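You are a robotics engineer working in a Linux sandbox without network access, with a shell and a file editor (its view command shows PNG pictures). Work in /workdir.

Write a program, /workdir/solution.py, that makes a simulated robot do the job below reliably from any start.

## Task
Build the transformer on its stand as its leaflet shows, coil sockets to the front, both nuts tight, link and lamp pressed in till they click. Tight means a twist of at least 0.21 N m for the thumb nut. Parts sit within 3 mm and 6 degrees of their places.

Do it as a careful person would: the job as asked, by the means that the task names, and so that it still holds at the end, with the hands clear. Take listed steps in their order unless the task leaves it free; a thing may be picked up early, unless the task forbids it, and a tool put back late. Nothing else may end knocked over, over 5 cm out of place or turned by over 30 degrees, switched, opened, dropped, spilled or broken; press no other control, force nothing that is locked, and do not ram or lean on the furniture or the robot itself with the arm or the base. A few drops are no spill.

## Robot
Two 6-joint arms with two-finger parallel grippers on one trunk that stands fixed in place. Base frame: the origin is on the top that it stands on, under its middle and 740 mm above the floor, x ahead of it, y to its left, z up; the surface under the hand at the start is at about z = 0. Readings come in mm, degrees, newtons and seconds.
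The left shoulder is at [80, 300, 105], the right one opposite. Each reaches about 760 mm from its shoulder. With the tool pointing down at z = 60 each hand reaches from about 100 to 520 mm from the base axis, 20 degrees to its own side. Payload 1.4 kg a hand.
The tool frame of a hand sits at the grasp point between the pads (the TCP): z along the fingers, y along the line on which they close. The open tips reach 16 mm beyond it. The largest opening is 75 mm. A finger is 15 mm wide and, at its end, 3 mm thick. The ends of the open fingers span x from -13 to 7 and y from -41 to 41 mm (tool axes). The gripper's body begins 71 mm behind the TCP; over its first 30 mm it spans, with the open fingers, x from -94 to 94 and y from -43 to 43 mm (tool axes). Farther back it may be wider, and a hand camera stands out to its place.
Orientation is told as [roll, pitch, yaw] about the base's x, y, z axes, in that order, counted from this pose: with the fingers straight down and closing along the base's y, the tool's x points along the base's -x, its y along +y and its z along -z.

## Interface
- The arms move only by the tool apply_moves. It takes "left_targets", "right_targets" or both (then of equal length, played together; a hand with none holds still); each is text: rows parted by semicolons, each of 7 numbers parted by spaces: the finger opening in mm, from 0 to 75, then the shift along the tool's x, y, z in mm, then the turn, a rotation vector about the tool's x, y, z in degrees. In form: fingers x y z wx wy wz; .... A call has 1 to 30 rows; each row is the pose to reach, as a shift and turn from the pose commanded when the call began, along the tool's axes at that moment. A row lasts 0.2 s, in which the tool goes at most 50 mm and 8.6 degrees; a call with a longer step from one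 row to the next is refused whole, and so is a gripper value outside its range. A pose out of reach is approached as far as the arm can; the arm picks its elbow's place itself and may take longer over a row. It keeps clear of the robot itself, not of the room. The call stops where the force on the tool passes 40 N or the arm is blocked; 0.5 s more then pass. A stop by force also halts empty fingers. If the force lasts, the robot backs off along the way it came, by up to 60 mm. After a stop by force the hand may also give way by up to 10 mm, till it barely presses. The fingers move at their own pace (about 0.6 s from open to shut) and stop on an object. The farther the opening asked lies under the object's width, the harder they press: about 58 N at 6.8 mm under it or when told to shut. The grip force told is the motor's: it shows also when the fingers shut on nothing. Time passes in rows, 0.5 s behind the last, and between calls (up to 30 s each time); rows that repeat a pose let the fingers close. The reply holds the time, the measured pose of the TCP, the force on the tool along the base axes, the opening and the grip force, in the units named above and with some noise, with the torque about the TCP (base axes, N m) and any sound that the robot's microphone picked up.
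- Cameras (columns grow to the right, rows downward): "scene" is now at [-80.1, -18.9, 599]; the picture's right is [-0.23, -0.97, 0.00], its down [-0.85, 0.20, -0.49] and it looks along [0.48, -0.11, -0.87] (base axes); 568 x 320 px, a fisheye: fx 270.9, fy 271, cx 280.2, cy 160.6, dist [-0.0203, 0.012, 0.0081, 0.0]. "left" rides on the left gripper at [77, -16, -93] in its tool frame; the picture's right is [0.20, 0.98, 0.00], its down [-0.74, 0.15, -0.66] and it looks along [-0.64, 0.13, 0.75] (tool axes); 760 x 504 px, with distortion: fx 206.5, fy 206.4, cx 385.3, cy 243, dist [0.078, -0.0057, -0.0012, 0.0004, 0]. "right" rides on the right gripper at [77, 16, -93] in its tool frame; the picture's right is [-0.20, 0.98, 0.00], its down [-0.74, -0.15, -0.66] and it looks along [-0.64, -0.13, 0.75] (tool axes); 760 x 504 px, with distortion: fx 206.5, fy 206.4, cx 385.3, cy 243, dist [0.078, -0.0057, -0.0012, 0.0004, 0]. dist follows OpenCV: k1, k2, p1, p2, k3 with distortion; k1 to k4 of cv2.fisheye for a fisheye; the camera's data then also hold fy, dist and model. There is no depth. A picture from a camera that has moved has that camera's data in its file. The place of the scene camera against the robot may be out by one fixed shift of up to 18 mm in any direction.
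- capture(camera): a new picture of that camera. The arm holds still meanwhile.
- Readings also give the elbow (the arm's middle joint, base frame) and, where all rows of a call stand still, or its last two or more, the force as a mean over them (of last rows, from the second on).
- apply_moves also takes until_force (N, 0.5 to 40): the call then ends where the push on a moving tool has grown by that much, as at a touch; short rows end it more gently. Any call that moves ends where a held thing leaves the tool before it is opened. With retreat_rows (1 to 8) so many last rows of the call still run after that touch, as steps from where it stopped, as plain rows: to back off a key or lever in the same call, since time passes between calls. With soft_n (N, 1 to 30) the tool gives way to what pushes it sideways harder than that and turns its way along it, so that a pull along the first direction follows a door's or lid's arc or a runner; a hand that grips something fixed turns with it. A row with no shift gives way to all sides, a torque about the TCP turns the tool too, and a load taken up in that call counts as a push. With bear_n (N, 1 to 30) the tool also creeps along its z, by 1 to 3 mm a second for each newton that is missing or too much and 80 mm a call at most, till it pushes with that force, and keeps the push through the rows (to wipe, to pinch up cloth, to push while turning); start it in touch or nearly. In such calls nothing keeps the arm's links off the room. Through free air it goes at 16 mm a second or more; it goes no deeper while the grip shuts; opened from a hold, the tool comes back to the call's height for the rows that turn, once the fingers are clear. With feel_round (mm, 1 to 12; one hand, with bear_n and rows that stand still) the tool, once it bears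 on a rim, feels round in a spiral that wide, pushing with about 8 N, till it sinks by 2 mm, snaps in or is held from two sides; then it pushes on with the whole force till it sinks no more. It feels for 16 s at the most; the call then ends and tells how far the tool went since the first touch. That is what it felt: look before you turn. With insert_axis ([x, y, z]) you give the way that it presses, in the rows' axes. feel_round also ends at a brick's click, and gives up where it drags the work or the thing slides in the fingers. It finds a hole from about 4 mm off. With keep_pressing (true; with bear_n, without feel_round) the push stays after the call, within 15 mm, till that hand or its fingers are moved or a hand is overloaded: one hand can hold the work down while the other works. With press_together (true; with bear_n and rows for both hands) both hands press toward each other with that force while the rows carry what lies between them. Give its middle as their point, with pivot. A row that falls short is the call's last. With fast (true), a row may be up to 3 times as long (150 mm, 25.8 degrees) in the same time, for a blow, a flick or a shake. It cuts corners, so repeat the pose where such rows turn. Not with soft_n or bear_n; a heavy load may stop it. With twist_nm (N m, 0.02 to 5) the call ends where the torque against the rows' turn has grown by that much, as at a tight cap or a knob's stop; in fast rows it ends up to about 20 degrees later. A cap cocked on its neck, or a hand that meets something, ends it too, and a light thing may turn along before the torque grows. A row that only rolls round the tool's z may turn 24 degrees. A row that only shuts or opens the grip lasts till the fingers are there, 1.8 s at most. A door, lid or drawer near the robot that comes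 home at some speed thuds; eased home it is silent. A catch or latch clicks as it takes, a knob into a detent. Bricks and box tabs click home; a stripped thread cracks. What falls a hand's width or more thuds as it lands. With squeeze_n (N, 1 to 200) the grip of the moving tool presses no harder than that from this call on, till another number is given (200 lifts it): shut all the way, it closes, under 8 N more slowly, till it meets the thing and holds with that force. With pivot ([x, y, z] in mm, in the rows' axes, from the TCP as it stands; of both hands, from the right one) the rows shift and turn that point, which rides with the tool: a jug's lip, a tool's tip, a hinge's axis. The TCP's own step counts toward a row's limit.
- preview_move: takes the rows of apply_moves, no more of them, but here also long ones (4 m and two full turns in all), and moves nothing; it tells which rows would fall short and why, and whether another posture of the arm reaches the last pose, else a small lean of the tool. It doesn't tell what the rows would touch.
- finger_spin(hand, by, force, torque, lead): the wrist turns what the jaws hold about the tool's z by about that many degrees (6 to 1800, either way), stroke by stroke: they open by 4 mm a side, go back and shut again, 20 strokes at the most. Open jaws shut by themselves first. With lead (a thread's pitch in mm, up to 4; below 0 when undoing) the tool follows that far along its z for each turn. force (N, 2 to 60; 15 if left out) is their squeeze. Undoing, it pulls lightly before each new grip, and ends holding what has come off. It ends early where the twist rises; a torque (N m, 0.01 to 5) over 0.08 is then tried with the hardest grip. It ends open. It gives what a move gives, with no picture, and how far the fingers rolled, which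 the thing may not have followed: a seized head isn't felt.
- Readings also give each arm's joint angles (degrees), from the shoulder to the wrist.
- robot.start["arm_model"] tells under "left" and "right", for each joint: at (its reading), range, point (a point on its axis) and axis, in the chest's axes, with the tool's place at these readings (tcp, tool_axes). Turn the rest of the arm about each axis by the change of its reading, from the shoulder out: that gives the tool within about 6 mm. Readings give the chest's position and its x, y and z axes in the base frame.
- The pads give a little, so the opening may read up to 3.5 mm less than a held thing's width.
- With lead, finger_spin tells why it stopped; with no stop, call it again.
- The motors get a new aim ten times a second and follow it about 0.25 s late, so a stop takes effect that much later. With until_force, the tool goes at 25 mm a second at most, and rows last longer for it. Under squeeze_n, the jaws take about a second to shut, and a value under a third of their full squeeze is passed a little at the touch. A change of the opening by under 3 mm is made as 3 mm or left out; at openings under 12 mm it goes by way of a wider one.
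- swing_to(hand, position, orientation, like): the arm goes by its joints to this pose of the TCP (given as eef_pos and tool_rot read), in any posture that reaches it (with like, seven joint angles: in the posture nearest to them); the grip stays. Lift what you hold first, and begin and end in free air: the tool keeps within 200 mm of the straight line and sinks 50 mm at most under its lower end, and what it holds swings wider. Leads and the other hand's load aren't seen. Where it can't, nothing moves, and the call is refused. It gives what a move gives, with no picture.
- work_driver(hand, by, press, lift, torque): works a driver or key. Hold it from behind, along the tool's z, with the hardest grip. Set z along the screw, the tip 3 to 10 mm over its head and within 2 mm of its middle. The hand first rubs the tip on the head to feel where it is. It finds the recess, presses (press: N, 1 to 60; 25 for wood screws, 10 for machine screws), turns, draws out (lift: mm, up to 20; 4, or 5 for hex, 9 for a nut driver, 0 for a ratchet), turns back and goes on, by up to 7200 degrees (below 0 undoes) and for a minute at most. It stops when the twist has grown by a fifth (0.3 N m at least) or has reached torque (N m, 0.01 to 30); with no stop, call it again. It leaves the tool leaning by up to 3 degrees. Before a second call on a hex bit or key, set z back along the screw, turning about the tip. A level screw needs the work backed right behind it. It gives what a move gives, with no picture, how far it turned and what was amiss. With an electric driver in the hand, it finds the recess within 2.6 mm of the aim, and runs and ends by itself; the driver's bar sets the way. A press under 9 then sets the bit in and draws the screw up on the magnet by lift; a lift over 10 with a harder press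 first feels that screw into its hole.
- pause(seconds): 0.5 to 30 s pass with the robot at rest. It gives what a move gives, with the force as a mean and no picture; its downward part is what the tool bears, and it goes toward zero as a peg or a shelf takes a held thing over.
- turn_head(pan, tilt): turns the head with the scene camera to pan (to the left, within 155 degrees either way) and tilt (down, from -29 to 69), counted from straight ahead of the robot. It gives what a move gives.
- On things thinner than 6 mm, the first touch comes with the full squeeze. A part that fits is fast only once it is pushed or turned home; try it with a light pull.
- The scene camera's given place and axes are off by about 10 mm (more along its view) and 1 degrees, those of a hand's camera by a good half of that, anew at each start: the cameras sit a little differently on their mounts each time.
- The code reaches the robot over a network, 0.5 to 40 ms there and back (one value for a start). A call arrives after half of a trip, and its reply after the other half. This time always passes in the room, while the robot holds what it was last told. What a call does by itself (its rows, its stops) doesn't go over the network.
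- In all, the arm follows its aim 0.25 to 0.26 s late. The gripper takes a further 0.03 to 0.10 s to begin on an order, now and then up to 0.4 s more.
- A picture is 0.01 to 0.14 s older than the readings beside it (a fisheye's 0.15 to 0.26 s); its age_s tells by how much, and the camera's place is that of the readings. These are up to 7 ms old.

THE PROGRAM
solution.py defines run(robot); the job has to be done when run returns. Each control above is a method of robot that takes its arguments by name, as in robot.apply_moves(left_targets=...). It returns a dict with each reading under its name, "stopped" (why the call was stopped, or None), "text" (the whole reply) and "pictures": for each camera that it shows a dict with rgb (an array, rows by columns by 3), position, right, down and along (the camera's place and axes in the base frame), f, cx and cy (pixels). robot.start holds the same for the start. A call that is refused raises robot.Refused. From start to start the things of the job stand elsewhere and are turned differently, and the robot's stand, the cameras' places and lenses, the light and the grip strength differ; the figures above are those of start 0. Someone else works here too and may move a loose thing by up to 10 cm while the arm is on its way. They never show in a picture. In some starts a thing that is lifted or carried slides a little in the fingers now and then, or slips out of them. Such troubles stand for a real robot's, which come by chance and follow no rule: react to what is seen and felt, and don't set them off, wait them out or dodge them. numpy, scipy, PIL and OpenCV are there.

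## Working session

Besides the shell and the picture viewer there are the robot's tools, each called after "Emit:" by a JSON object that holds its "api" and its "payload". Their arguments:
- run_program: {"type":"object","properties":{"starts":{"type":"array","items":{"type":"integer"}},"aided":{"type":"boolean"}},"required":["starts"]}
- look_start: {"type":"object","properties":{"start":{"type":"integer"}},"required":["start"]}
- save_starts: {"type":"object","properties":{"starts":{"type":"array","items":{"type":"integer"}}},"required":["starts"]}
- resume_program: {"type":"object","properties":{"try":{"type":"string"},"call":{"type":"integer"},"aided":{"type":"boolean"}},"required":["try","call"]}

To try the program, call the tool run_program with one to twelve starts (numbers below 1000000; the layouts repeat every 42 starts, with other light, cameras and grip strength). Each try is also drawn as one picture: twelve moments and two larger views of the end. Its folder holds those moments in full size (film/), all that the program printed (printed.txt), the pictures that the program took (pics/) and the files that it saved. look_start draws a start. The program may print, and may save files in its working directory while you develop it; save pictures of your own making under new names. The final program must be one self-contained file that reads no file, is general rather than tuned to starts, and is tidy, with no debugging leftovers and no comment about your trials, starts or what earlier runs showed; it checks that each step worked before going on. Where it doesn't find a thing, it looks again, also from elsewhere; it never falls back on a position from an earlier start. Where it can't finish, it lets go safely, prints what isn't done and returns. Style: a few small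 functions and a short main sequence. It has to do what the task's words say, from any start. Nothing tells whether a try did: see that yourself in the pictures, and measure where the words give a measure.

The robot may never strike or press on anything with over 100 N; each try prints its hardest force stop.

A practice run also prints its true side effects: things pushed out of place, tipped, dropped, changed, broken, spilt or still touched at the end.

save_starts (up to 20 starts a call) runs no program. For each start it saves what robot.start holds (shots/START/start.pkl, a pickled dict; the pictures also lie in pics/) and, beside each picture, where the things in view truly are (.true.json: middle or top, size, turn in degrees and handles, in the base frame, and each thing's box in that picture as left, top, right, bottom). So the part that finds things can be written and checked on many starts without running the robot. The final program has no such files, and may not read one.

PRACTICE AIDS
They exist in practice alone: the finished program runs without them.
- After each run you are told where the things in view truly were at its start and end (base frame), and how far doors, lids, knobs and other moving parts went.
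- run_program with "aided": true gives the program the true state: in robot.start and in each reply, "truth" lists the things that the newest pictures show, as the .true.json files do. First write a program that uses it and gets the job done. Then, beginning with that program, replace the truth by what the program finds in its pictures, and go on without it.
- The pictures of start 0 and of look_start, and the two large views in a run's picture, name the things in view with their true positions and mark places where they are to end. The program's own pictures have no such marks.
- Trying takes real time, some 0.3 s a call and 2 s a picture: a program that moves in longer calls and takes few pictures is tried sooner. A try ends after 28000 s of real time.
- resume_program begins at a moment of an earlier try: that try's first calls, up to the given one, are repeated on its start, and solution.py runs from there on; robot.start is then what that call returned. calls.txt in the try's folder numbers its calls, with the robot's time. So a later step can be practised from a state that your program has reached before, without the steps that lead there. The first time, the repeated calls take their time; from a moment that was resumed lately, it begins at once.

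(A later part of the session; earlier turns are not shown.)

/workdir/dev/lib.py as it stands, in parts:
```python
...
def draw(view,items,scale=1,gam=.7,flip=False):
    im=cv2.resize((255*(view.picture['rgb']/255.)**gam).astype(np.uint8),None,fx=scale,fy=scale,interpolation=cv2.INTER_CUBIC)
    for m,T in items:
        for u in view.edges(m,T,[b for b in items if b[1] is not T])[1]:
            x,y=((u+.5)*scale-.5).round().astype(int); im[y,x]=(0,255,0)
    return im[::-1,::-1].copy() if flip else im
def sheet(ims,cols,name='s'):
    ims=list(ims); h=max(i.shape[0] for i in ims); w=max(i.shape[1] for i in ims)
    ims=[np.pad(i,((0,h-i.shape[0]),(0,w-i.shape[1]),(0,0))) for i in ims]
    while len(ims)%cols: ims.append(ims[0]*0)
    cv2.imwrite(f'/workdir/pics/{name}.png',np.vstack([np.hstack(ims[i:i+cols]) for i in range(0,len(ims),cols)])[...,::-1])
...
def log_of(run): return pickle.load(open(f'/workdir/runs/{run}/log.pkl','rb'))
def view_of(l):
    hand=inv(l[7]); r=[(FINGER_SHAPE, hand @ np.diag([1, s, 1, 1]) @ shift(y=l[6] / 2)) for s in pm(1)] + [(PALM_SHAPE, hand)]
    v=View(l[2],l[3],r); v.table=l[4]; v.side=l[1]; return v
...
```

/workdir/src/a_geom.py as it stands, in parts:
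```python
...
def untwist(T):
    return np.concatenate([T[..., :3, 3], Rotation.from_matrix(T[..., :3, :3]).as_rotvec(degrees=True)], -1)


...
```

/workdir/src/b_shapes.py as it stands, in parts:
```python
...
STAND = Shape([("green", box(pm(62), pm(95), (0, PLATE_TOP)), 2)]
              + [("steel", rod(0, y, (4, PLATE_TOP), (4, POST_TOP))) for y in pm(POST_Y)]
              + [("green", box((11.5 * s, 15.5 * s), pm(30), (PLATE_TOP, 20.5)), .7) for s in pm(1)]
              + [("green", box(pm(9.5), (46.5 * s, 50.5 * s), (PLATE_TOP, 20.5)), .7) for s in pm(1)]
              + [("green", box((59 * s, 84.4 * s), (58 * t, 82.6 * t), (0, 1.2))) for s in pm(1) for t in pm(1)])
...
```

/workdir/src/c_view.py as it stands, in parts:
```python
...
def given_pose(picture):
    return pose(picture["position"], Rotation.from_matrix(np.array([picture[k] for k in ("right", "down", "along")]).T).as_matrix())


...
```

Emit:
{"api": "run_program", "payload": {"starts": [36,5,9,11,40,7], "aided": true}}

```text
start 36: the program ran to its end; ended at 316 s after 210 calls; force stops 0; side effects: none; picture: runs/017_start36/film.png
truly, at the start (base frame, mm): iron core middle [414.0, -4.0, 35.0], turned -175.0 degrees; red coil middle [187.0, -333.0, 23.0], turned -77.0 degrees; blue coil middle [257.0, -53.0, 23.0], turned 84.0 degrees; iron yoke middle [474.0, -418.0, 10.0], turned -140.0 degrees; clamp bar middle [473.0, -188.0, 6.0], turned -100.0 degrees; thumb nut middle [357.0, -123.0, 8.0], turned 96.0 degrees; thumb nut middle [279.0, -455.0, 8.0], turned 153.0 degrees; yellow bridging link middle [348.0, -440.0, 24.0], turned -77.0 degrees; white lamp block middle [95.0, -445.0, 8.0], turned -151.0 degrees; five keycap middle [235.0, -641.0,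 7.0], turned -114.0 degrees; three keycap middle [234.0, -694.0, 7.0], turned -67.0 degrees; minus keycap middle [288.0, -638.0, 7.0], turned -70.0 degrees; equals keycap middle [288.0, -696.0, 7.0], turned -62.0 degrees; seven keycap middle [337.0, -638.0, 7.0], turned -69.0 degrees; red patch lead middle [368.0, 145.0, 3.0]; six keycap middle [338.0, -696.0, 7.0], turned -94.0 degrees
truly, at the end (base frame, mm): iron core middle [335.0, -270.0, 51.0], turned 90.0 degrees; red coil middle [325.0, -235.0, 59.0], turned -90.0 degrees; blue coil middle [325.0, -305.0, 59.0], turned -90.0 degrees; iron yoke middle [336.0, -270.0, 96.0], turned -90.0 degrees; clamp bar middle [335.0, -270.0, 112.0], turned -90.0 degrees; thumb nut middle [499.0, -16.0, 8.0], turned 117.0 degrees; thumb nut middle [279.0, -455.0, 8.0], turned 153.0 degrees; yellow bridging link middle [348.0, -440.0, 24.0], turned -77.0 degrees; white lamp block middle [95.0, -445.0, 8.0], turned -151.0 degrees; green banana plug middle [261.0, 47.0, 6.0], turned -90.0 degrees; small beech holder middle [355.0, -470.0, 10.0], turned -77.0 degrees; green patch lead middle [368.0, 67.0, 3.0]; transformer leaflet middle [633.0, -269.0, 133.0], turned -90.0 degrees; green banana plug middle [261.0, 87.0, 6.0], turned -90.0 degrees; red banana plug middle [261.0, 125.0, 6.0], turned -90.0 degrees; red patch lead middle [368.0, 145.0, 3.0]
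[0.76 0.66 0.73 0.69 0.75 0.67 0.75 0.69]
ck survey 19
seated core 0 [ 0.41  0.38  0.38 -0.03  0.34  0.59]
ck core 53
seated red coil 0 [ 0.5   0.09  0.37 -0.2  -0.17 -0.47]
ck red 83
seated blue coil 2 [ 0.21  0.82  0.78 -0.24 -0.2   0.48]
ck blue 134
seated yoke 0 [ 2.02  0.39  0.01  0.08 -0.36 -0.04]
ck yoke 157
seated clamp bar 0 [ 0.49 -0.68  0.45 -0.03 -0.2  -0.26]
ck clamp 187
! ['heard: thud']
   run_down(cell, nut)
    ~~~~~~~~^^^^^^^^^^^
  File "solution.py", line 1253, in run_down
    felt, fall, bottom = [], PITCH * STROKE / 360, nut_height(cell, nut) - THREAD
                                                   ~~~~~~~~~~^^^^^^^^^^^
  File "solution.py", line 1230, in nut_height
    raise Failed(f"the {nut.name} is not on its post")
<run_path>.Failed: the left nut is not on its post

start 5: the program ran to its end; ended at 367 s after 227 calls; force stops 0; side effects: tf bar is still touched; picture: runs/017_start5/film.png
truly, at the start (base frame, mm): iron core middle [359.0, 177.0, 35.0], turned -86.0 degrees; red coil middle [178.0, -118.0, 23.0], turned -60.0 degrees; blue coil middle [247.0, 72.0, 23.0], turned -75.0 degrees; iron yoke middle [527.0, -309.0, 10.0], turned -16.0 degrees; clamp bar middle [460.0, -163.0, 6.0], turned -106.0 degrees; thumb nut middle [470.0, -18.0, 8.0], turned 28.0 degrees; thumb nut middle [173.0, -214.0, 8.0], turned -139.0 degrees; yellow bridging link middle [352.0, -232.0, 24.0], turned -88.0 degrees; white lamp block middle [215.0, -356.0, 8.0], turned 123.0 degrees; green patch lead middle [368.0, 267.0, 3.0]; small beech holder middle [353.0, -263.0, 10.0], turned -88.0 degrees; red patch lead middle [368.0, 345.0, 3.0]; green banana plug middle [261.0, 287.0, 6.0], turned -90.0 degrees; red banana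 plug middle [261.0, 325.0, 6.0], turned -90.0 degrees; green banana plug middle [261.0, 247.0, 6.0], turned -90.0 degrees; red banana plug middle [261.0, 365.0, 6.0], turned -90.0 degrees
truly, at the end (base frame, mm): iron core middle [335.0, -70.0, 51.0], turned -90.0 degrees; red coil middle [325.0, -35.0, 59.0], turned -90.0 degrees; blue coil middle [325.0, -105.0, 59.0], turned -90.0 degrees; iron yoke middle [336.0, -70.0, 96.0], turned 90.0 degrees; clamp bar middle [336.0, -69.0, 147.0], turned -90.0 degrees; thumb nut middle [470.0, -18.0, 8.0], turned 28.0 degrees; thumb nut middle [173.0, -214.0, 8.0], turned -139.0 degrees; yellow bridging link middle [352.0, -232.0, 24.0], turned -88.0 degrees; white lamp block middle [215.0, -356.0, 8.0], turned 123.0 degrees; small beech holder middle [353.0, -263.0, 10.0], turned -88.0 degrees; transformer leaflet middle [623.0, -42.0, 133.0], turned -91.0 degrees; red banana plug middle [261.0, 365.0, 6.0], turned -90.0 degrees; red banana plug middle [261.0, 325.0, 6.0], turned -90.0 degrees; green banana plug middle [261.0, 287.0, 6.0], turned -90.0 degrees; green banana plug middle [261.0, 247.0, 6.0], turned -90.0 degrees; red patch lead middle [368.0, 345.0, 3.0]
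[0.72 0.74 0.7  0.62 0.69 0.66 0.73 0.78]
[0.63 0.63 0.61 0.75 0.67 0.68 0.79]
ck survey 36
seated core 0 [0.26 0.23 0.21 0.22 0.05 0.13]
ck core 58
seated red coil 0 [-0.13 -0.17  0.57 -0.44  0.2   0.06]
ck red 86
seated blue coil 0 [ 0.54  0.03  1.16  0.35 -0.41 -0.21]
ck blue 122
seated yoke 0 [ 1.39 -0.48  0.61  0.06 -0.2   0.01]
ck yoke 153
y
    (start_nut if thing.shape is NUT else plug_in if thing.entry in (15, 13.2) else seat)(cell, fetch(cell, thing))
    ~~~~~~~~~~~~~~~~~~~~~~~~~~~~~~~~~~~~~~~~~~~~~~~~~~~~~~~~~~~~~~~~~~~~~~~~~~~~~~~~~~~~~^^^^^^^^^^^^^^^^^^^^^^^^^^
  File "solution.py", line 1202, in seat
    raise Failed(f"the {thing.name} does not go into its place")
<run_path>.Failed: the clamp bar does not go into its place

start 9: the program ran to its end; ended at 124 s after 34 calls; force stops 0; side effects: none; picture: runs/017_start9/film.png
truly, at the start (base frame, mm): iron core middle [468.0, 156.0, 35.0], turned -146.0 degrees; red coil middle [182.0, -148.0, 23.0], turned -86.0 degrees; blue coil middle [276.0, 135.0, 23.0], turned 76.0 degrees; iron yoke middle [483.0, -339.0, 10.0], turned -171.0 degrees; clamp bar middle [452.0, -137.0, 6.0], turned -87.0 degrees; thumb nut middle [383.0, 70.0, 8.0], turned 57.0 degrees; thumb nut middle [226.0, -278.0, 8.0], turned 81.0 degrees; yellow bridging link middle [286.0, -225.0, 6.0], turned 84.0 degrees; white lamp block middle [315.0, -306.0, 8.0], turned -17.0 degrees; small beech holder middle [380.0, -255.0, 10.0], turned -90.0 degrees; green patch lead middle [368.0, 267.0, 3.0]; red patch lead middle [368.0, 345.0, 3.0]; green banana plug middle [261.0, 287.0, 6.0], turned -90.0 degrees; red banana plug middle [261.0, 325.0, 6.0], turned -90.0 degrees; green banana plug middle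 [261.0, 247.0, 6.0], turned -90.0 degrees; zero keycap middle [391.0, -441.0, 7.0], turned -120.0 degrees
truly, at the end (base frame, mm): iron core middle [468.0, 156.0, 35.0], turned -146.0 degrees; red coil middle [182.0, -148.0, 23.0], turned -86.0 degrees; blue coil middle [276.0, 135.0, 23.0], turned 76.0 degrees; iron yoke middle [483.0, -339.0, 10.0], turned -171.0 degrees; clamp bar middle [452.0, -137.0, 6.0], turned -87.0 degrees; thumb nut middle [383.0, 70.0, 8.0], turned 57.0 degrees; thumb nut middle [226.0, -278.0, 8.0], turned 81.0 degrees; yellow bridging link middle [286.0, -225.0, 6.0], turned 84.0 degrees; white lamp block middle [315.0, -306.0, 8.0], turned -17.0 degrees; three keycap middle [234.0, -494.0, 7.0], turned -67.0 degrees; five keycap middle [235.0, -441.0, 7.0], turned -114.0 degrees; equals keycap middle [288.0, -496.0, 7.0], turned -62.0 degrees; minus keycap middle [288.0, -438.0, 7.0], turned -70.0 degrees; green banana plug middle [261.0, 247.0, 6.0], turned -90.0 degrees; six keycap middle [338.0, -496.0, 7.0], turned -94.0 degrees; seven keycap middle [337.0, -438.0, 7.0], turned -69.0 degrees
[0.69 0.78 0.62 0.75 0.73 0.7  0.73 0.73]
y
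    cell = cell or start_up(robot)
                   ~~~~~~~~^^^^^^^
  File "solution.py", line 1422, in start_up
    cell.survey(cell.arms[side], n); cell.park(cell.arms[side])
    ~~~~~~~~~~~^^^^^^^^^^^^^^^^^^^^
  File "solution.py", line 1024, in survey
    raise Failed(f"the {arm.side} hand's camera does not find the stand")
<run_path>.Failed: the left hand's camera does not find the stand

start 11: the program ran to its end; ended at 200 s after 81 calls; force stops 0; side effects: none; picture: runs/017_start11/film.png
truly, at the start (base frame, mm): iron core middle [350.0, 127.0, 35.0], turned 65.0 degrees; red coil middle [165.0, -262.0, 23.0], turned -44.0 degrees; blue coil middle [140.0, 5.0, 23.0], turned -102.0 degrees; iron yoke middle [412.0, -294.0, 10.0], turned -136.0 degrees; clamp bar middle [63.0, -110.0, 6.0], turned -12.0 degrees; thumb nut middle [430.0, -83.0, 8.0], turned -17.0 degrees; thumb nut middle [220.0, -346.0, 8.0], turned 10.0 degrees; yellow bridging link middle [308.0, -302.0, 24.0], turned -85.0 degrees; white lamp block middle [371.0, -9.0, 8.0], turned -166.0 degrees; red patch lead middle [318.0, 295.0, 3.0]; small beech holder middle [311.0, -333.0, 10.0], turned -85.0 degrees; green patch lead middle [318.0, 217.0, 3.0]; red banana plug middle [211.0, 315.0, 6.0], turned -90.0 degrees; red banana plug middle [211.0, 275.0, 6.0], turned -90.0 degrees; green banana plug middle [211.0, 237.0, 6.0], turned -90.0 degrees; zero keycap middle [341.0, -491.0, 7.0], turned -120.0 degrees
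truly, at the end (base frame, mm): iron core middle [285.0, -120.0, 51.0], turned 90.0 degrees; red coil middle [165.0, -262.0, 23.0], turned -44.0 degrees; blue coil middle [140.0, 5.0, 23.0], turned -102.0 degrees; iron yoke middle [412.0, -294.0, 10.0], turned -136.0 degrees; clamp bar middle [63.0, -110.0, 6.0], turned -12.0 degrees; thumb nut middle [430.0, -83.0, 8.0], turned -17.0 degrees; thumb nut middle [220.0, -346.0, 8.0], turned 10.0 degrees; yellow bridging link middle [308.0, -302.0, 24.0], turned -85.0 degrees; white lamp block middle [371.0, -9.0, 8.0], turned -166.0 degrees; three keycap middle [184.0, -544.0, 7.0], turned -67.0 degrees; five keycap middle [185.0, -491.0, 7.0], turned -114.0 degrees; equals keycap middle [238.0, -546.0, 7.0], turned -62.0 degrees; minus keycap middle [238.0, -488.0, 7.0], turned -70.0 degrees; six keycap middle [288.0, -546.0, 7.0], turned -94.0 degrees; seven keycap middle [287.0, -488.0, 7.0], turned -69.0 degrees; two keycap middle [340.0, -547.0, 7.0], turned -66.0 degrees
[0.68 0.63 0.59 0.67 0.54 0.66 0.69 0.7 ]
[0.62 0.57 0.7  0.72 0.67 0.65 0.76]
ck survey 35
seated core 1 [ 0.04  0.18  0.1   0.08 -0.2  -0.05]
ck core 79
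^^^^^^^^^^^^^^^
  File "solution.py", line 1042, in travel
    arm.travel(arm.model.joints(tool), self.terrain())
    ~~~~~~~~~~^^^^^^^^^^^^^^^^^^^^^^^^^^^^^^^^^^^^^^^^
  File "solution.py", line 889, in travel
    corners = self.route(goal, terrain)
  File "solution.py", line 886, in route
    raise Failed(f"the {self.side} arm has no clear way")
<run_path>.Failed: the right arm has no clear way

start 40: the program ran to its end; ended at 470 s after 334 calls; force stops 0; side effects: none; picture: runs/017_start40/film.png
truly, at the start (base frame, mm): iron core middle [146.0, -188.0, 35.0], turned -64.0 degrees; red coil middle [173.0, -331.0, 23.0], turned -103.0 degrees; blue coil middle [262.0, 43.0, 23.0], turned -95.0 degrees; iron yoke middle [455.0, -346.0, 10.0], turned 56.0 degrees; clamp bar middle [223.0, -136.0, 6.0], turned -81.0 degrees; thumb nut middle [452.0, 48.0, 8.0], turned -169.0 degrees; thumb nut middle [295.0, -362.0, 8.0], turned -133.0 degrees; yellow bridging link middle [358.0, -328.0, 24.0], turned -80.0 degrees; white lamp block middle [449.0, -43.0, 8.0], turned -166.0 degrees; red patch lead middle [368.0, 245.0, 3.0]; small beech holder middle [363.0, -358.0, 10.0], turned -80.0 degrees; green patch lead middle [368.0, 167.0, 3.0]; red banana plug middle [261.0, 265.0, 6.0], turned -90.0 degrees; red banana plug middle [261.0, 225.0, 6.0], turned -90.0 degrees; green banana plug middle [261.0, 187.0, 6.0], turned -90.0 degrees; green banana plug middle [261.0, 147.0, 6.0], turned -90.0 degrees
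truly, at the end (base frame, mm): iron core middle [335.0, -170.0, 51.0], turned 90.0 degrees; red coil middle [324.0, -134.0, 59.0], turned -90.0 degrees; blue coil middle [323.0, -204.0, 59.0], turned -90.0 degrees; iron yoke middle [336.0, -167.0, 96.0], turned 90.0 degrees; clamp bar middle [335.0, -170.0, 112.0], turned 90.0 degrees; thumb nut middle [317.0, 230.0, 10.0], turned -142.0 degrees; thumb nut middle [295.0, -362.0, 8.0], turned -133.0 degrees; yellow bridging link middle [358.0, -328.0, 24.0], turned -80.0 degrees; white lamp block middle [449.0, -43.0, 8.0], turned -166.0 degrees; green banana plug middle [261.0, 147.0, 6.0], turned -90.0 degrees; small beech holder middle [363.0, -358.0, 10.0], turned -80.0 degrees; transformer leaflet middle [621.0, -165.0, 133.0], turned -90.0 degrees; green patch lead middle [368.0, 167.0, 3.0]; green banana plug middle [261.0, 187.0, 6.0], turned -90.0 degrees; red banana plug middle [261.0, 224.0, 7.0], turned -93.0 degrees; red banana plug middle [261.0, 265.0, 6.0], turned -90.0 degrees
[0.75 0.75 0.79 0.66 0.74 0.8  0.66 0.81]
[0.7  0.51 0.56 0.73 0.66 0.68 0.75]
ck survey 34
seated core 3 [ 0.21  0.03 -1.11 -0.12 -0.38 -0.46]
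ck core 120
seated red coil 0 [-0.04 -0.54  2.13 -0.1  -0.01 -0.51]
ck red 153
seated blue coil 1 [-0.54 -0.51  1.95  0.27 -0.03 -0.14]
ck blue 200
seated yoke 0 [ 1.42  1.71  1.67  0.44 -0.16  0.04]
ck yoke 228
seated clamp bar 3 [-0.33 -0.92  0.36  0.12 -0.34  0.02]
ck clamp 307
! ['heard: thud']
   run_down(cell, nut)
    ~~~~~~~~^^^^^^^^^^^
  File "solution.py", line 1253, in run_down
    felt, fall, bottom = [], PITCH * STROKE / 360, nut_height(cell, nut) - THREAD
                                                   ~~~~~~~~~~^^^^^^^^^^^
  File "solution.py", line 1230, in nut_height
    raise Failed(f"the {nut.name} is not on its post")
<run_path>.Failed: the left nut is not on its post

start 7: the program ran to its end; ended at 20 s after 6 calls; force stops 0; side effects: none; picture: runs/017_start7/film.png
truly, at the start (base frame, mm): iron core middle [342.0, 5.0, 35.0], turned 9.0 degrees; red coil middle [232.0, -425.0, 23.0], turned -76.0 degrees; blue coil middle [236.0, -90.0, 23.0], turned -137.0 degrees; iron yoke middle [463.0, -460.0, 10.0], turned 120.0 degrees; clamp bar middle [476.0, -302.0, 6.0], turned 75.0 degrees; thumb nut middle [380.0, -131.0, 8.0], turned 124.0 degrees; thumb nut middle [176.0, -506.0, 8.0], turned 129.0 degrees; yellow bridging link middle [317.0, -416.0, 6.0], turned 143.0 degrees; white lamp block middle [238.0, -348.0, 10.0], turned -179.0 degrees; red patch lead middle [368.0, 145.0, 3.0]; small beech holder middle [380.0, -455.0, 10.0], turned -90.0 degrees; red banana plug middle [261.0, 165.0, 6.0], turned -90.0 degrees; half adder chart middle [629.0, 310.0, 133.0], turned -90.0 degrees; transformer leaflet middle [628.0, -230.0, 133.0], turned -90.0 degrees; red banana plug middle [261.0, 125.0, 6.0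], turned -90.0 degrees; green patch lead middle [368.0, 67.0, 3.0]
truly, at the end (base frame, mm): iron core middle [342.0, 5.0, 35.0], turned 9.0 degrees; red coil middle [232.0, -425.0, 23.0], turned -76.0 degrees; blue coil middle [236.0, -90.0, 23.0], turned -137.0 degrees; iron yoke middle [463.0, -460.0, 10.0], turned 120.0 degrees; clamp bar middle [476.0, -302.0, 6.0], turned 75.0 degrees; thumb nut middle [380.0, -131.0, 8.0], turned 124.0 degrees; thumb nut middle [176.0, -506.0, 8.0], turned 129.0 degrees; yellow bridging link middle [317.0, -416.0, 6.0], turned 143.0 degrees; white lamp block middle [238.0, -348.0, 10.0], turned -179.0 degrees; red patch lead middle [368.0, 145.0, 3.0]; red banana plug middle [261.0, 165.0, 6.0], turned -90.0 degrees; half adder chart middle [629.0, 310.0, 133.0], turned -90.0 degrees; small beech holder middle [380.0, -455.0, 10.0], turned -90.0 degrees; red banana plug middle [261.0, 125.0, 6.0], turned -90.0 degrees; green patch lead middle [368.0, 67.0, 3.0]; green banana plug middle [261.0, 87.0, 6.0], turned -90.0 degrees
l.park(cell.arms[side])
    ~~~~~~~~~~~^^^^^^^^^^^^^^^^^^^^
  File "solution.py", line 1019, in survey
    arm.travel(q[best], terrain)
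    ~~~~~~~~~~^^^^^^^^^^^^^^^^^^
  File "solution.py", line 889, in travel
    corners = self.route(goal, terrain)
  File "solution.py", line 886, in route
    raise Failed(f"the {self.side} arm has no clear way")
<run_path>.Failed: the right arm has no clear way
```

```bash
cd /workdir; for s in 36 40; do echo == $s; sed -n '/ck clamp/,$p' runs/017_start$s/notes.txt | cut -c1-170; done; echo == 5;  sed -n '/ck yoke/,$p' runs/017_start5/notes.txt | cut -c1-170
```

```text
== 36
track clamp bar 0.99 215 [ 1.02 -0.44 -1.28  0.02  0.15 -0.3 ]
settle 0 [-0.54 -0.95  1.04]
look 37 right 0.42 237 fix [-0.03 -0.36 -0.02]
track clamp bar 0.79 178 [-0.02 -0.38 -0.24 -0.08  0.04 -0.06]
settle 1 [-0.39  0.11 -0.6 ]
settle 2 [-0.26  0.59  0.03]
width 23.5
grip 0.66 [ 0.45 -0.26  0.67 -0.02 -1.02 -0.27]
look 38 right 0.48 266 fix [ 0.14 -0.27  0.85]
grip 0.67 [ 0.22  0.05  0.11  0.22 -0.3  -0.  ]
look 39 right 0.67 235 fix [ 0.43 -0.21 -0.01]
miss [ 1.24  0.02 11.04  0.71  0.01  9.56]
settle 0 [ 0.17 -0.59  0.42  0.42 -0.59  0.54]
grip 0.75 [ 0.22  0.02  0.18  0.58 -0.36  0.14]
look 40 right 0.64 231 fix [ 0.27 -0.22 -0.26]
miss [-0.18 -0.43  0.52  0.02 -0.44 -0.33]
settle 3 [-0.46  0.07 -0.11 -0.2   0.07 -0.14]
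lower 24.4 [ 0.61 -0.12 25.26] [0.4, -0.3, 1.1]
lower 17.4 [-0.29  0.27 16.17] [2.9, -0.5, 0.6]
lower 10.4 [ 0.28  0.06 11.96] [0.2, 0.2, -0.8]
lower 3.4 [-0.32  0.27  3.77] [1.3, 0.2, 1.2]
lower -3.0 [ 0.66 -0.03  0.66] [2.0, -0.5, 5.5]
look 41 right 0.66 262 fix [ 0.42 -0.27 -0.35]
track clamp bar 0.92 200 [-0.24 -0.72 -0.32 -0.03  0.09 -0.33]
seated clamp bar 0 [ 0.49 -0.68  0.45 -0.03 -0.2  -0.26]
ck clamp 187
plan left nut [12] right [-0.87  0.5  -0.    0.19  0.33 -0.92 -2.39 -4.14 19.05] None
look 42 right 0.41 341 fix [0. 0. 0.]
track left nut 0.67 44 [ 0.76 -0.41  0.19  0.01 -0.01 -0.01]
settle 0 [ 0.98  0.5  -0.22]
look 43 right 0.32 230 fix [0. 0. 0.]
track left nut 0.64 43 [-0.43 -0.15 -0.05 -0.01  0.01 -0.  ]
settle 1 [-0.19  0.46 -0.51]
settle 1 [-0.07 -0.09 -0.78]
width 28.8
grip 0.6 [-0.37  0.21 -0.07 -0.05  0.36 -0.03]
look 44 right 0.41 329 fix [0. 0. 0.]
grip 0.55 [-0.05  0.08  0.04 -0.02 -0.1  -0.01]
look 45 right 0.55 325 fix [-0.39  0.05 -0.12]
miss [-1.85  0.01 10.31 -1.85  0.01 10.31]
settle 0 [0.82 0.2  0.25 0.82 0.2  0.25]
grip 0.56 [-0.03  0.01  0.03  0.01  0.03 -0.01]
look 46 right 0.56 335 fix [-0.41  0.19 -0.06]
miss [0.81 0.37 0.3  0.81 0.37 0.3 ]
settle 1 [-0.04 -0.07 -0.29 -0.04 -0.07 -0.29]
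lower 12.2 [ 0.77  0.83 17.7 ] [2.5, 0.9, 5.7]
left 17.70496191735961
! ['heard: thud']
settle 2 [ 0.13 -0.3  -0.4 ]
look 47 right 0.50 322 fix [-0.37 -0.07 -0.01]
gap 0.09 5.97
== 40
track clamp bar 0.95 232 [ 0.38  0.67  0.1  -0.17  0.17  0.12]
settle 0 [-0.12  0.2   0.69]
look 49 right 0.47 378 fix [0.23 0.19 0.18]
track clamp bar 0.85 217 [-0.07 -0.07 -0.05 -0.16  0.14  0.03]
settle 0 [-0.46 -0.42 -0.21]
settle 1 [-0.59 -0.29  0.39]
width 23.3
grip 0.89 [ 0.64  0.92  0.22  0.61 -0.69 -0.07]
look 50 right 0.48 454 fix [ 0.13  0.34 -0.31]
grip 0.83 [ 0.05 -0.03  0.56  0.24 -0.48 -0.09]
look 51 right 0.70 255 fix [-0.25 -0.5   0.26]
miss [-0.19  1.56  7.43 -0.74  1.55  5.76]
settle 0 [-0.35 -0.98  0.35 -0.38 -0.98  0.54]
grip 0.82 [ 0.06  0.02  0.06  0.13 -0.08  0.02]
look 52 right 0.73 277 fix [-0.3  -0.62  0.  ]
miss [-0.45 -1.03  0.05 -0.48 -1.03  0.24]
settle 6 [-0.41 -0.19 -0.32 -0.39 -0.19 -0.38]
lower 24.2 [ 0.3   0.08 25.45] [3.5, 0.8, 0.4]
lower 17.2 [ 0.38  0.05 18.65] [0.7, -0.3, 0.4]
lower 10.2 [0.36 0.03 9.25] [0.2, 0.0, 0.0]
lower 3.2 [0.11 0.47 3.55] [-0.5, -0.5, 0.0]
lower -3.0 [-0.74  1.83  2.45] [3.8, -1.7, 5.3]
grip 0.82 [ 0.08  0.01  0.07  0.13 -0.12  0.06]
look 53 right 0.74 277 fix [-0.53 -1.52  0.12]
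miss [-0.73 -0.27  3.4  -0.59 -0.27  3.69]
settle 0 [ 0.81 -0.08  0.8   0.78 -0.08  1.09]
grip 0.83 [-0.06  0.03 -0.07  0.07  0.08  0.02]
look 54 right 0.75 241 fix [-0.32 -1.42  0.05]
miss [0.99 0.03 0.51 1.03 0.02 1.36]
settle 6 [-0.12 -0.08 -0.29 -0.11 -0.08 -0.51]
lower 24.1 [ 0.02  0.22 26.2 ] [1.1, 0.4, -0.4]
lower 17.1 [ 0.62  0.24 19.8 ] [1.1, 0.3, 0.1]
lower 10.1 [ 0.03  0.22 11.58] [2.4, 0.8, 1.5]
lower 3.1 [-0.03  0.2   7.38] [0.2, -0.7, 2.8]
grip 0.78 [ 0.06  0.01  0.03  0.07 -0.17  0.02]
look 55 right 0.72 269 fix [-0.41 -1.08  0.  ]
miss [-0.9   0.52  1.22 -0.92  0.52  1.07]
settle 0 [ 0.41 -0.1   1.19  0.25 -0.1   1.37]
grip 0.82 [ 0.02  0.02 -0.02  0.09 -0.03  0.03]
look 56 right 0.75 241 fix [-0.36 -0.64  0.11]
miss [0.52 0.37 1.32 0.3  0.36 1.51]
settle 3 [ 0.    0.34 -0.48 -0.1   0.34 -0.31]
lower 24.1 [-0.17 -0.06 22.99] [2.4, 1.4, 0.1]
lower 17.1 [-0.01 -0.09 16.29] [2.2, -0.3, 1.0]
lower 10.1 [ 0.12 -0.06 10.79] [0.4, 0.8, 1.1]
lower 3.1 [0.41 0.01 4.29] [-0.1, 0.4, 1.0]
lower -3.0 [0.33 1.2  3.3 ] [1.8, -1.0, 4.9]
grip 0.81 [ 0.01  0.02  0.01 -0.01 -0.01 -0.02]
look 57 right 0.72 231 fix [-0.48 -1.28  0.15]
miss [ 0.15  0.46  2.08 -0.04  0.45  3.03]
settle 1 [-1.14 -0.39  0.11 -0.81 -0.39 -0.29]
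grip 0.81 [-0.01  0.   -0.01 -0.    0.02  0.01]
look 58 right 0.73 274 fix [-0.44 -1.26  0.15]
miss [-1.04 -0.38  0.06 -0.9  -0.37 -0.22]
settle 8 [-0.14  0.17 -0.16 -0.04  0.17 -0.15]
lower 24.3 [-0.06 -0.41 22.53] [1.8, 1.3, 0.3]
lower 17.3 [-0.14 -0.42 17.73] [-0.3, 0.0, 0.2]
lower 10.3 [-0.52 -0.42 10.53] [1.2, 0.9, 0.4]
lower 3.3 [-0.72 -0.48  2.94] [-2.0, 0.4, -1.3]
lower -3.0 [-0.78 -0.5   0.34] [1.6, 0.1, 4.9]
look 59 right 0.69 302 fix [-0.37 -0.88  0.11]
track clamp bar 0.92 154 [ 0.43 -0.4  -0.19  0.1   0.02 -0.22]
seated clamp bar 3 [-0.33 -0.92  0.36  0.12 -0.34  0.02]
ck clamp 307
plan left nut [10, 12] right [-0.97  0.26  0.    0.13  0.48 -0.87 -1.62 -6.04 18.33] None
look 60 right 0.00 0 fix [0. 0. 0.]
track left nut 0.63 43 [-1.03 -3.2  -0.85 -0.02  0.01 -0.  ]
settle 0 [-0.68  0.7   1.03]
look 61 right 0.00 0 fix [0. 0. 0.]
track left nut 0.61 40 [-0.2  -0.23 -0.16 -0.04  0.02 -0.02]
settle 0 [-0.65 -0.25 -0.71]
settle 4 [ 0.53  0.39 -0.52]
width 27.1
grip 0.52 [-0.12  0.18  0.07 -0.2   0.33  0.06]
look 62 right 0.00 0 fix [0. 0. 0.]
grip 0.62 [-0.01  0.1   0.04 -0.2   0.23  0.08]
look 63 right 0.70 248 fix [-0.7   1.32  0.1 ]
miss [-1.73  2.22  7.91 -1.73  2.22  7.91]
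settle 0 [ 0.52 -0.27  0.57  0.52 -0.27  0.57]
grip 0.6 [-0.05  0.05  0.03 -0.17  0.03  0.08]
look 64 right 0.72 266 fix [-0.01  1.07  0.09]
miss [ 1.14 -0.47  0.54  1.14 -0.47  0.54]
settle 1 [-0.33 -0.11 -0.06 -0.33 -0.11 -0.06]
lower 12.4 [ 0.22  0.72 17.6 ] [2.9, 0.2, 3.4]
left 17.598972694105015
! ['heard: thud']
settle 3 [-0.63  0.46  1.22]
look 65 right 0.70 274 fix [ 0.08  0.63 -0.2 ]
gap 0.31 13.03
== 5
track yoke 0.65 81 [ 0.33  1.26  0.66  0.11 -0.05  0.09]
settle 0 [-0.48  0.27 -0.53]
look 34 right 0.00 0 fix [0. 0. 0.]
track yoke 0.69 76 [-0.16 -0.34 -0.17 -0.04 -0.07  0.17]
settle 3 [-0.05 -0.5  -1.67]
settle 3 [-0.46 -0.44 -0.87]
width 19.6
grip 0.78 [-0.29 -0.5  -0.7   0.16 -0.04 -0.15]
look 35 right 0.00 0 fix [0. 0. 0.]
grip 0.61 [ 0.01 -0.03  0.06  0.05 -0.08  0.02]
look 36 right 0.62 376 fix [-0.2   0.16 -0.25]
track core 0.48 14 [-0.01 -0.08 -0.01  0.13 -0.02  0.01]
miss [-0.23  0.74 10.11 -0.17  0.74  9.83]
settle 0 [ 0.77 -0.38 -1.55  0.73 -0.38 -1.58]
grip 0.48 [ 0.02 -0.    0.06  0.   -0.1   0.05]
look 37 right 0.62 354 fix [-0.25  0.39 -0.6 ]
track core 0.55 10 [-0.19  0.   -0.    0.02 -0.18 -0.13]
miss [ 1.18 -0.07 -1.96  1.02 -0.07 -1.97]
settle 5 [ 0.36 -0.    0.03  0.34 -0.    0.02]
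lower -3.0 [0.95 0.5  0.75] [3.4, 0.8, 2.4]
look 38 right 0.65 371 fix [ 0.13  0.25 -0.39]
track yoke 0.7 67 [ 0.37 -0.72 -0.07 -0.03  0.07  0.09]
seated yoke 0 [ 1.39 -0.48  0.61  0.06 -0.2   0.01]
ck yoke 153
plan clamp bar [52, -1] right [ 1.    0.    0.    0.    0.38 -0.92 -0.   -5.55 19.4 ] None
look 39 right 0.46 487 fix [ 0.11  0.29 -0.09]
track clamp bar 0.98 198 [ 0.42  0.33  0.17 -0.05  0.09  0.34]
settle 0 [-0.31 -0.87  0.55]
look 40 right 0.39 365 fix [ 0.13  0.31 -0.09]
track clamp bar 0.75 165 [ 0.02 -0.26  0.04 -0.07  0.01  0.1 ]
settle 0 [0.07 0.81 0.33]
settle 1 [-0.19  0.26 -0.45]
width 23.4
grip 0.74 [ 0.13 -0.39 -0.05 -0.22 -0.18 -0.29]
look 41 right 0.45 454 fix [-0.33  0.09  0.24]
grip 0.73 [ 0.19 -0.19 -0.1  -0.25 -0.25 -0.08]
look 42 right 0.68 222 fix [ 0.07 -0.11  0.12]
miss [-0.68 -0.74  8.52 -0.54 -0.74  7.65]
settle 1 [ 0.79 -0.22  0.86  1.45 -0.23  0.76]
grip 0.72 [ 0.11  0.05 -0.1  -0.21 -0.16 -0.19]
look 43 right 0.68 238 fix [-0.32 -0.48 -0.25]
miss [ 0.65 -0.57  0.79  0.96 -0.58  0.33]
settle 3 [ 0.03 -0.1  -0.32 -0.22 -0.1  -0.27]
lower 24.2 [-0.64  0.41 24.9 ] [3.6, -0.3, 0.7]
lower 17.2 [-0.39  0.7  18.58] [-0.5, -0.8, 0.4]
lower 10.2 [-0.68  0.52 12.28] [0.0, -0.3, -0.1]
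lower 3.2 [-0.01  0.7   7.58] [1.1, 0.1, 4.5]
grip 0.74 [-0.06 -0.02 -0.02 -0.16  0.09 -0.1 ]
look 44 right 0.71 249 fix [-0.44 -0.55 -0.55]
miss [-0.51 -0.25  1.66  0.05 -0.25  2.33]
settle 0 [-0.12  0.6   1.64 -0.03  0.6   2.32]
grip 0.71 [ 0.07  0.01  0.11 -0.13 -0.1  -0.09]
look 45 right 0.69 238 fix [-0.4  -0.63 -0.17]
miss [-0.02  0.61  2.    0.1   0.61  2.54]
settle 8 [-0.22  0.37  0.03 -0.17  0.37  0.27]
lower 24.6 [-0.63 -0.11 25.68] [3.2, 0.5, 0.1]
lower 17.6 [-0.83 -0.45 17.64] [-4.7, -1.4, -1.7]
lower 10.6 [-0.31 -0.07 12.58] [0.5, 0.1, 1.1]
lower 3.6 [-0.76 -0.35  7.52] [1.3, 0.0, 3.3]
grip 0.74 [ 0.06 -0.   -0.01 -0.14 -0.11 -0.11]
look 46 right 0.70 263 fix [-0.46 -0.78 -0.37]
miss [-0.64 -0.88  2.33 -0.71 -0.88  1.86]
settle 1 [-0.2  -0.52 -0.02 -0.3  -0.52 -0.22]
grip 0.74 [-0.03 -0.01 -0.16 -0.08  0.01 -0.02]
look 47 right 0.70 260 fix [-0.25 -0.92 -0.21]
miss [-0.   -0.74  0.22  0.03 -0.74  0.15]
settle 3 [ 0.4   0.12 -0.09 -0.17  0.12  0.1 ]
lower 24.5 [ 0.63  0.01 25.37] [3.7, 0.6, 1.2]
lower 17.5 [ 0.76  0.13 20.08] [-0.5, -0.5, 1.2]
lower 10.5 [ 0.95  0.19 12.18] [-1.2, -0.3, 0.8]
lower 3.5 [ 0.74 -0.    7.58] [1.5, 0.1, 3.2]
grip 0.73 [-0.    0.   -0.05  0.02  0.02  0.01]
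look 48 right 0.70 253 fix [-0.77 -0.93 -0.71]
miss [-0.92 -0.47  0.6  -1.3  -0.47  0.71]
settle 0 [-0.07  0.19  1.26 -0.12  0.19  1.38]
grip 0.72 [ 0.07 -0.01  0.09 -0.08 -0.09 -0.05]
look 49 right 0.70 257 fix [-0.46 -1.06 -0.47]
miss [0.33 0.14 1.52 0.21 0.14 1.47]
settle 3 [-0.19 -0.14  0.06  0.   -0.14 -0.01]
lower 24.5 [ 0.69  0.4  25.61] [-0.9, 0.6, -0.7]
lower 17.5 [ 0.35  0.12 19.4 ] [0.6, 0.0, -0.3]
lower 10.5 [ 0.42  0.33 13.18] [1.2, 0.8, 1.7]
lower 3.5 [0.51 0.14 7.16] [1.3, 0.7, 3.0]
grip 0.74 [ 0.03 -0.    0.04 -0.04 -0.09 -0.06]
look 50 right 0.73 295 fix [-0.65 -1.25 -0.61]
miss [0.69 0.06 3.39 0.18 0.06 3.12]
settle 2 [0.04 0.06 0.16 0.07 0.06 0.14]
grip 0.74 [-0.03  0.   -0.06  0.02  0.04  0.01]
look 51 right 0.73 298 fix [-0.62 -1.42 -0.69]
miss [ 0.09 -0.17  0.12  0.03 -0.17  0.14]
lower 24.6 [ 0.88 -0.03 28.47] [3.1, -0.1, 3.7]
```

```bash
cd /workdir; for s in 7 9; do echo == $s; cat runs/017_start$s/notes.txt | cut -c1-170; echo; done; sed -n '/ck survey/,$p' runs/017_start11/notes.txt | cut -c1-150 | tail -50; python - <<'E'
import sys; sys.path.insert(0,'dev')
from lib import *
for l in log_of('017_start7'):
    if l[0]=='move': print(l[1],l[2],l[4],l[7][:3,3])
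print(log_of('017_start11')[-8:][0][0], [ (l[4],l[7][:3,3]) for l in log_of('017_start11') if l[0]=='move'][-3:])
E
```

```text
== 7
look 0 right 0.53 73 fix [-156.89  -47.86    5.03]
look 1 right 0.25 99 fix [0. 0. 0.]
look 2 right 0.29 131 fix [0. 0. 0.]

== 9
look 0 right 0.69 368 fix [0.01 0.01 0.04]
look 1 right 0.78 445 fix [0.05 0.05 0.08]
look 2 right 0.62 421 fix [-0.03 -0.08  0.26]
look 3 right 0.75 444 fix [-0.43  0.02  0.07]
look 4 right 0.73 475 fix [-0.11  0.07 -0.49]
look 5 right 0.70 306 fix [-0.76  0.02  0.44]
look 6 right 0.73 302 fix [-0.45  0.34  0.19]
look 7 right 0.73 340 fix [ 0.2  -0.12 -0.11]
look 8 left 0.24 121 fix [0. 0. 0.]
look 9 left 0.23 91 fix [0. 0. 0.]
look 10 left 0.26 111 fix [0. 0. 0.]
look 11 left 0.23 82 fix [0. 0. 0.]
look 12 left 0.24 107 fix [0. 0. 0.]
look 13 left 0.29 107 fix [0. 0. 0.]
look 14 left 0.27 93 fix [0. 0. 0.]

ck survey 35
plan core [-1, 26] left [ 0.    1.    0.    0.71  0.   -0.71 -5.66 35.   65.66] None
look 15 left 0.72 86 fix [ 0.17  0.09 -0.07]
track core 0.74 200 [-0.74  0.15  1.1  -0.07  0.04 -0.09]
settle 0 [ 0.89 -0.65 -0.25]
look 16 left 0.71 82 fix [-0.07 -0.04 -0.05]
track core 0.74 219 [-0.21 -0.03  0.07 -0.1   0.02  0.14]
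settle 0 [0.15 0.08 1.3 ]
settle 2 [-0.13 -0.2  -0.44]
width 19.8
grip 0.75 [-0.17 -0.32 -0.02  0.13  0.09  0.31]
look 17 left 0.71 85 fix [-0.64  0.9  -1.62]
grip 0.7 [ 0.25 -0.02  0.15  0.04 -0.23  0.15]
look 18 left 0.52 200 fix [-0.48 -0.24 -1.6 ]
miss [-3.93 -1.21  1.29 -3.35 -1.22  2.09]
settle 2 [ 0.63  0.14 -1.07  0.19  0.14 -1.22]
grip 0.66 [ 0.16  0.01  0.06  0.12 -0.32  0.04]
look 19 left 0.53 202 fix [-0.33 -0.1  -1.53]
miss [ 0.92  0.18 -1.05  0.64  0.18 -1.28]
settle 6 [ 0.03  0.22  0.54 -0.01  0.22  0.56]
lower 2.1 [ 0.5  -1.08  5.72] [-0.4, -1.5, -3.0]
grip 0.68 [ 0.03  0.02  0.05  0.05 -0.03  0.01]
look 20 left 0.54 204 fix [-0.22 -0.16 -1.82]
miss [ 0.01 -0.22  0.59  0.1  -0.22  0.43]
settle 0 [ 0.31 -0.4   1.91  0.31 -0.4   1.82]
grip 0.65 [-0.    0.03  0.05  0.06 -0.02  0.02]
look 21 left 0.55 212 fix [-0.35 -0.31 -1.43]
miss [ 0.11 -0.67  2.42  0.24 -0.67  2.19]
settle 8 [-0.46  0.09 -0.73 -0.45  0.09 -0.65]
lower 0.9 [ 0.32 -0.34  1.56] [0.5, -2.1, -3.4]
lower -3.0 [ 0.3  -0.66  1.05] [0.3, -1.0, -4.1]
look 22 left 0.58 231 fix [ 0.3   0.05 -0.73]
track core 0.63 169 [ 0.16 -0.33  0.52  0.07 -0.09  0.15]
seated core 1 [ 0.04  0.18  0.1   0.08 -0.2  -0.05]
ck core 79
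plan red coil [34, 35] right [-1.    0.    0.    0.    0.13 -0.99  0.    0.   42.  ] None
right [  2.36 -12.42 107.03  74.89 -18.88 -24.79] [  2.67 -12.13 107.19  74.76 -18.65 -24.74] [ 273.15 -254.57  158.64]
right [ 35.86  -3.56 105.13  80.33  24.6   -8.73] [ 35.76  -3.37 105.11  80.36  24.54  -8.75] [   5.72 -273.2    98.87]
right [-18.38 -10.83 104.76  69.12 -17.51  47.11] [-18.32 -10.84 104.85  69.02 -17.67  46.85] [ 225.15 -307.8   135.32]
move [(array([-69.96,  24.72,  82.33,  54.24, -38.78, -62.47]), array([286.87, -86.15, 107.11])), (array([-21.2 ,   0.96,  68.74,  78.88, -26.24, -40.54]), array([389.61, 226.53, 292.68])), (array([59.9 , -9.97, 84.99, 77.98,  0.21,  0.22]), array([196.6 , 528.13, 250.89]))]
```

```bash
cd /workdir; python - <<'E'
import sys; sys.path.insert(0,'dev')
from lib import *
ims=[]
L=[l for l in log_of('017_start7') if l[0]=='look']; S=[p for n,p in L[0][12] if n=='stand'][0]; print(S[:3,3], untwist(S))
v=view_of(L[0]); v.pose=given_pose(L[0][2]); ims.append(draw(v,[(STAND,S)],flip=False))
L=[l for l in log_of('017_start9') if l[0]=='look']; S=[p for n,p in L[0][12] if n=='stand'][0]; print(untwist(S))
for k in (8,9,10): ims.append(draw(view_of(L[k]),[(STAND,S)]))
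sheet(ims,2)
E
```

```text
[ 334.34 -283.87    0.  ] [ 334.34 -283.87    0.      0.      0.      0.23]
[345.46 -58.97   0.     0.     0.    -0.32]
```

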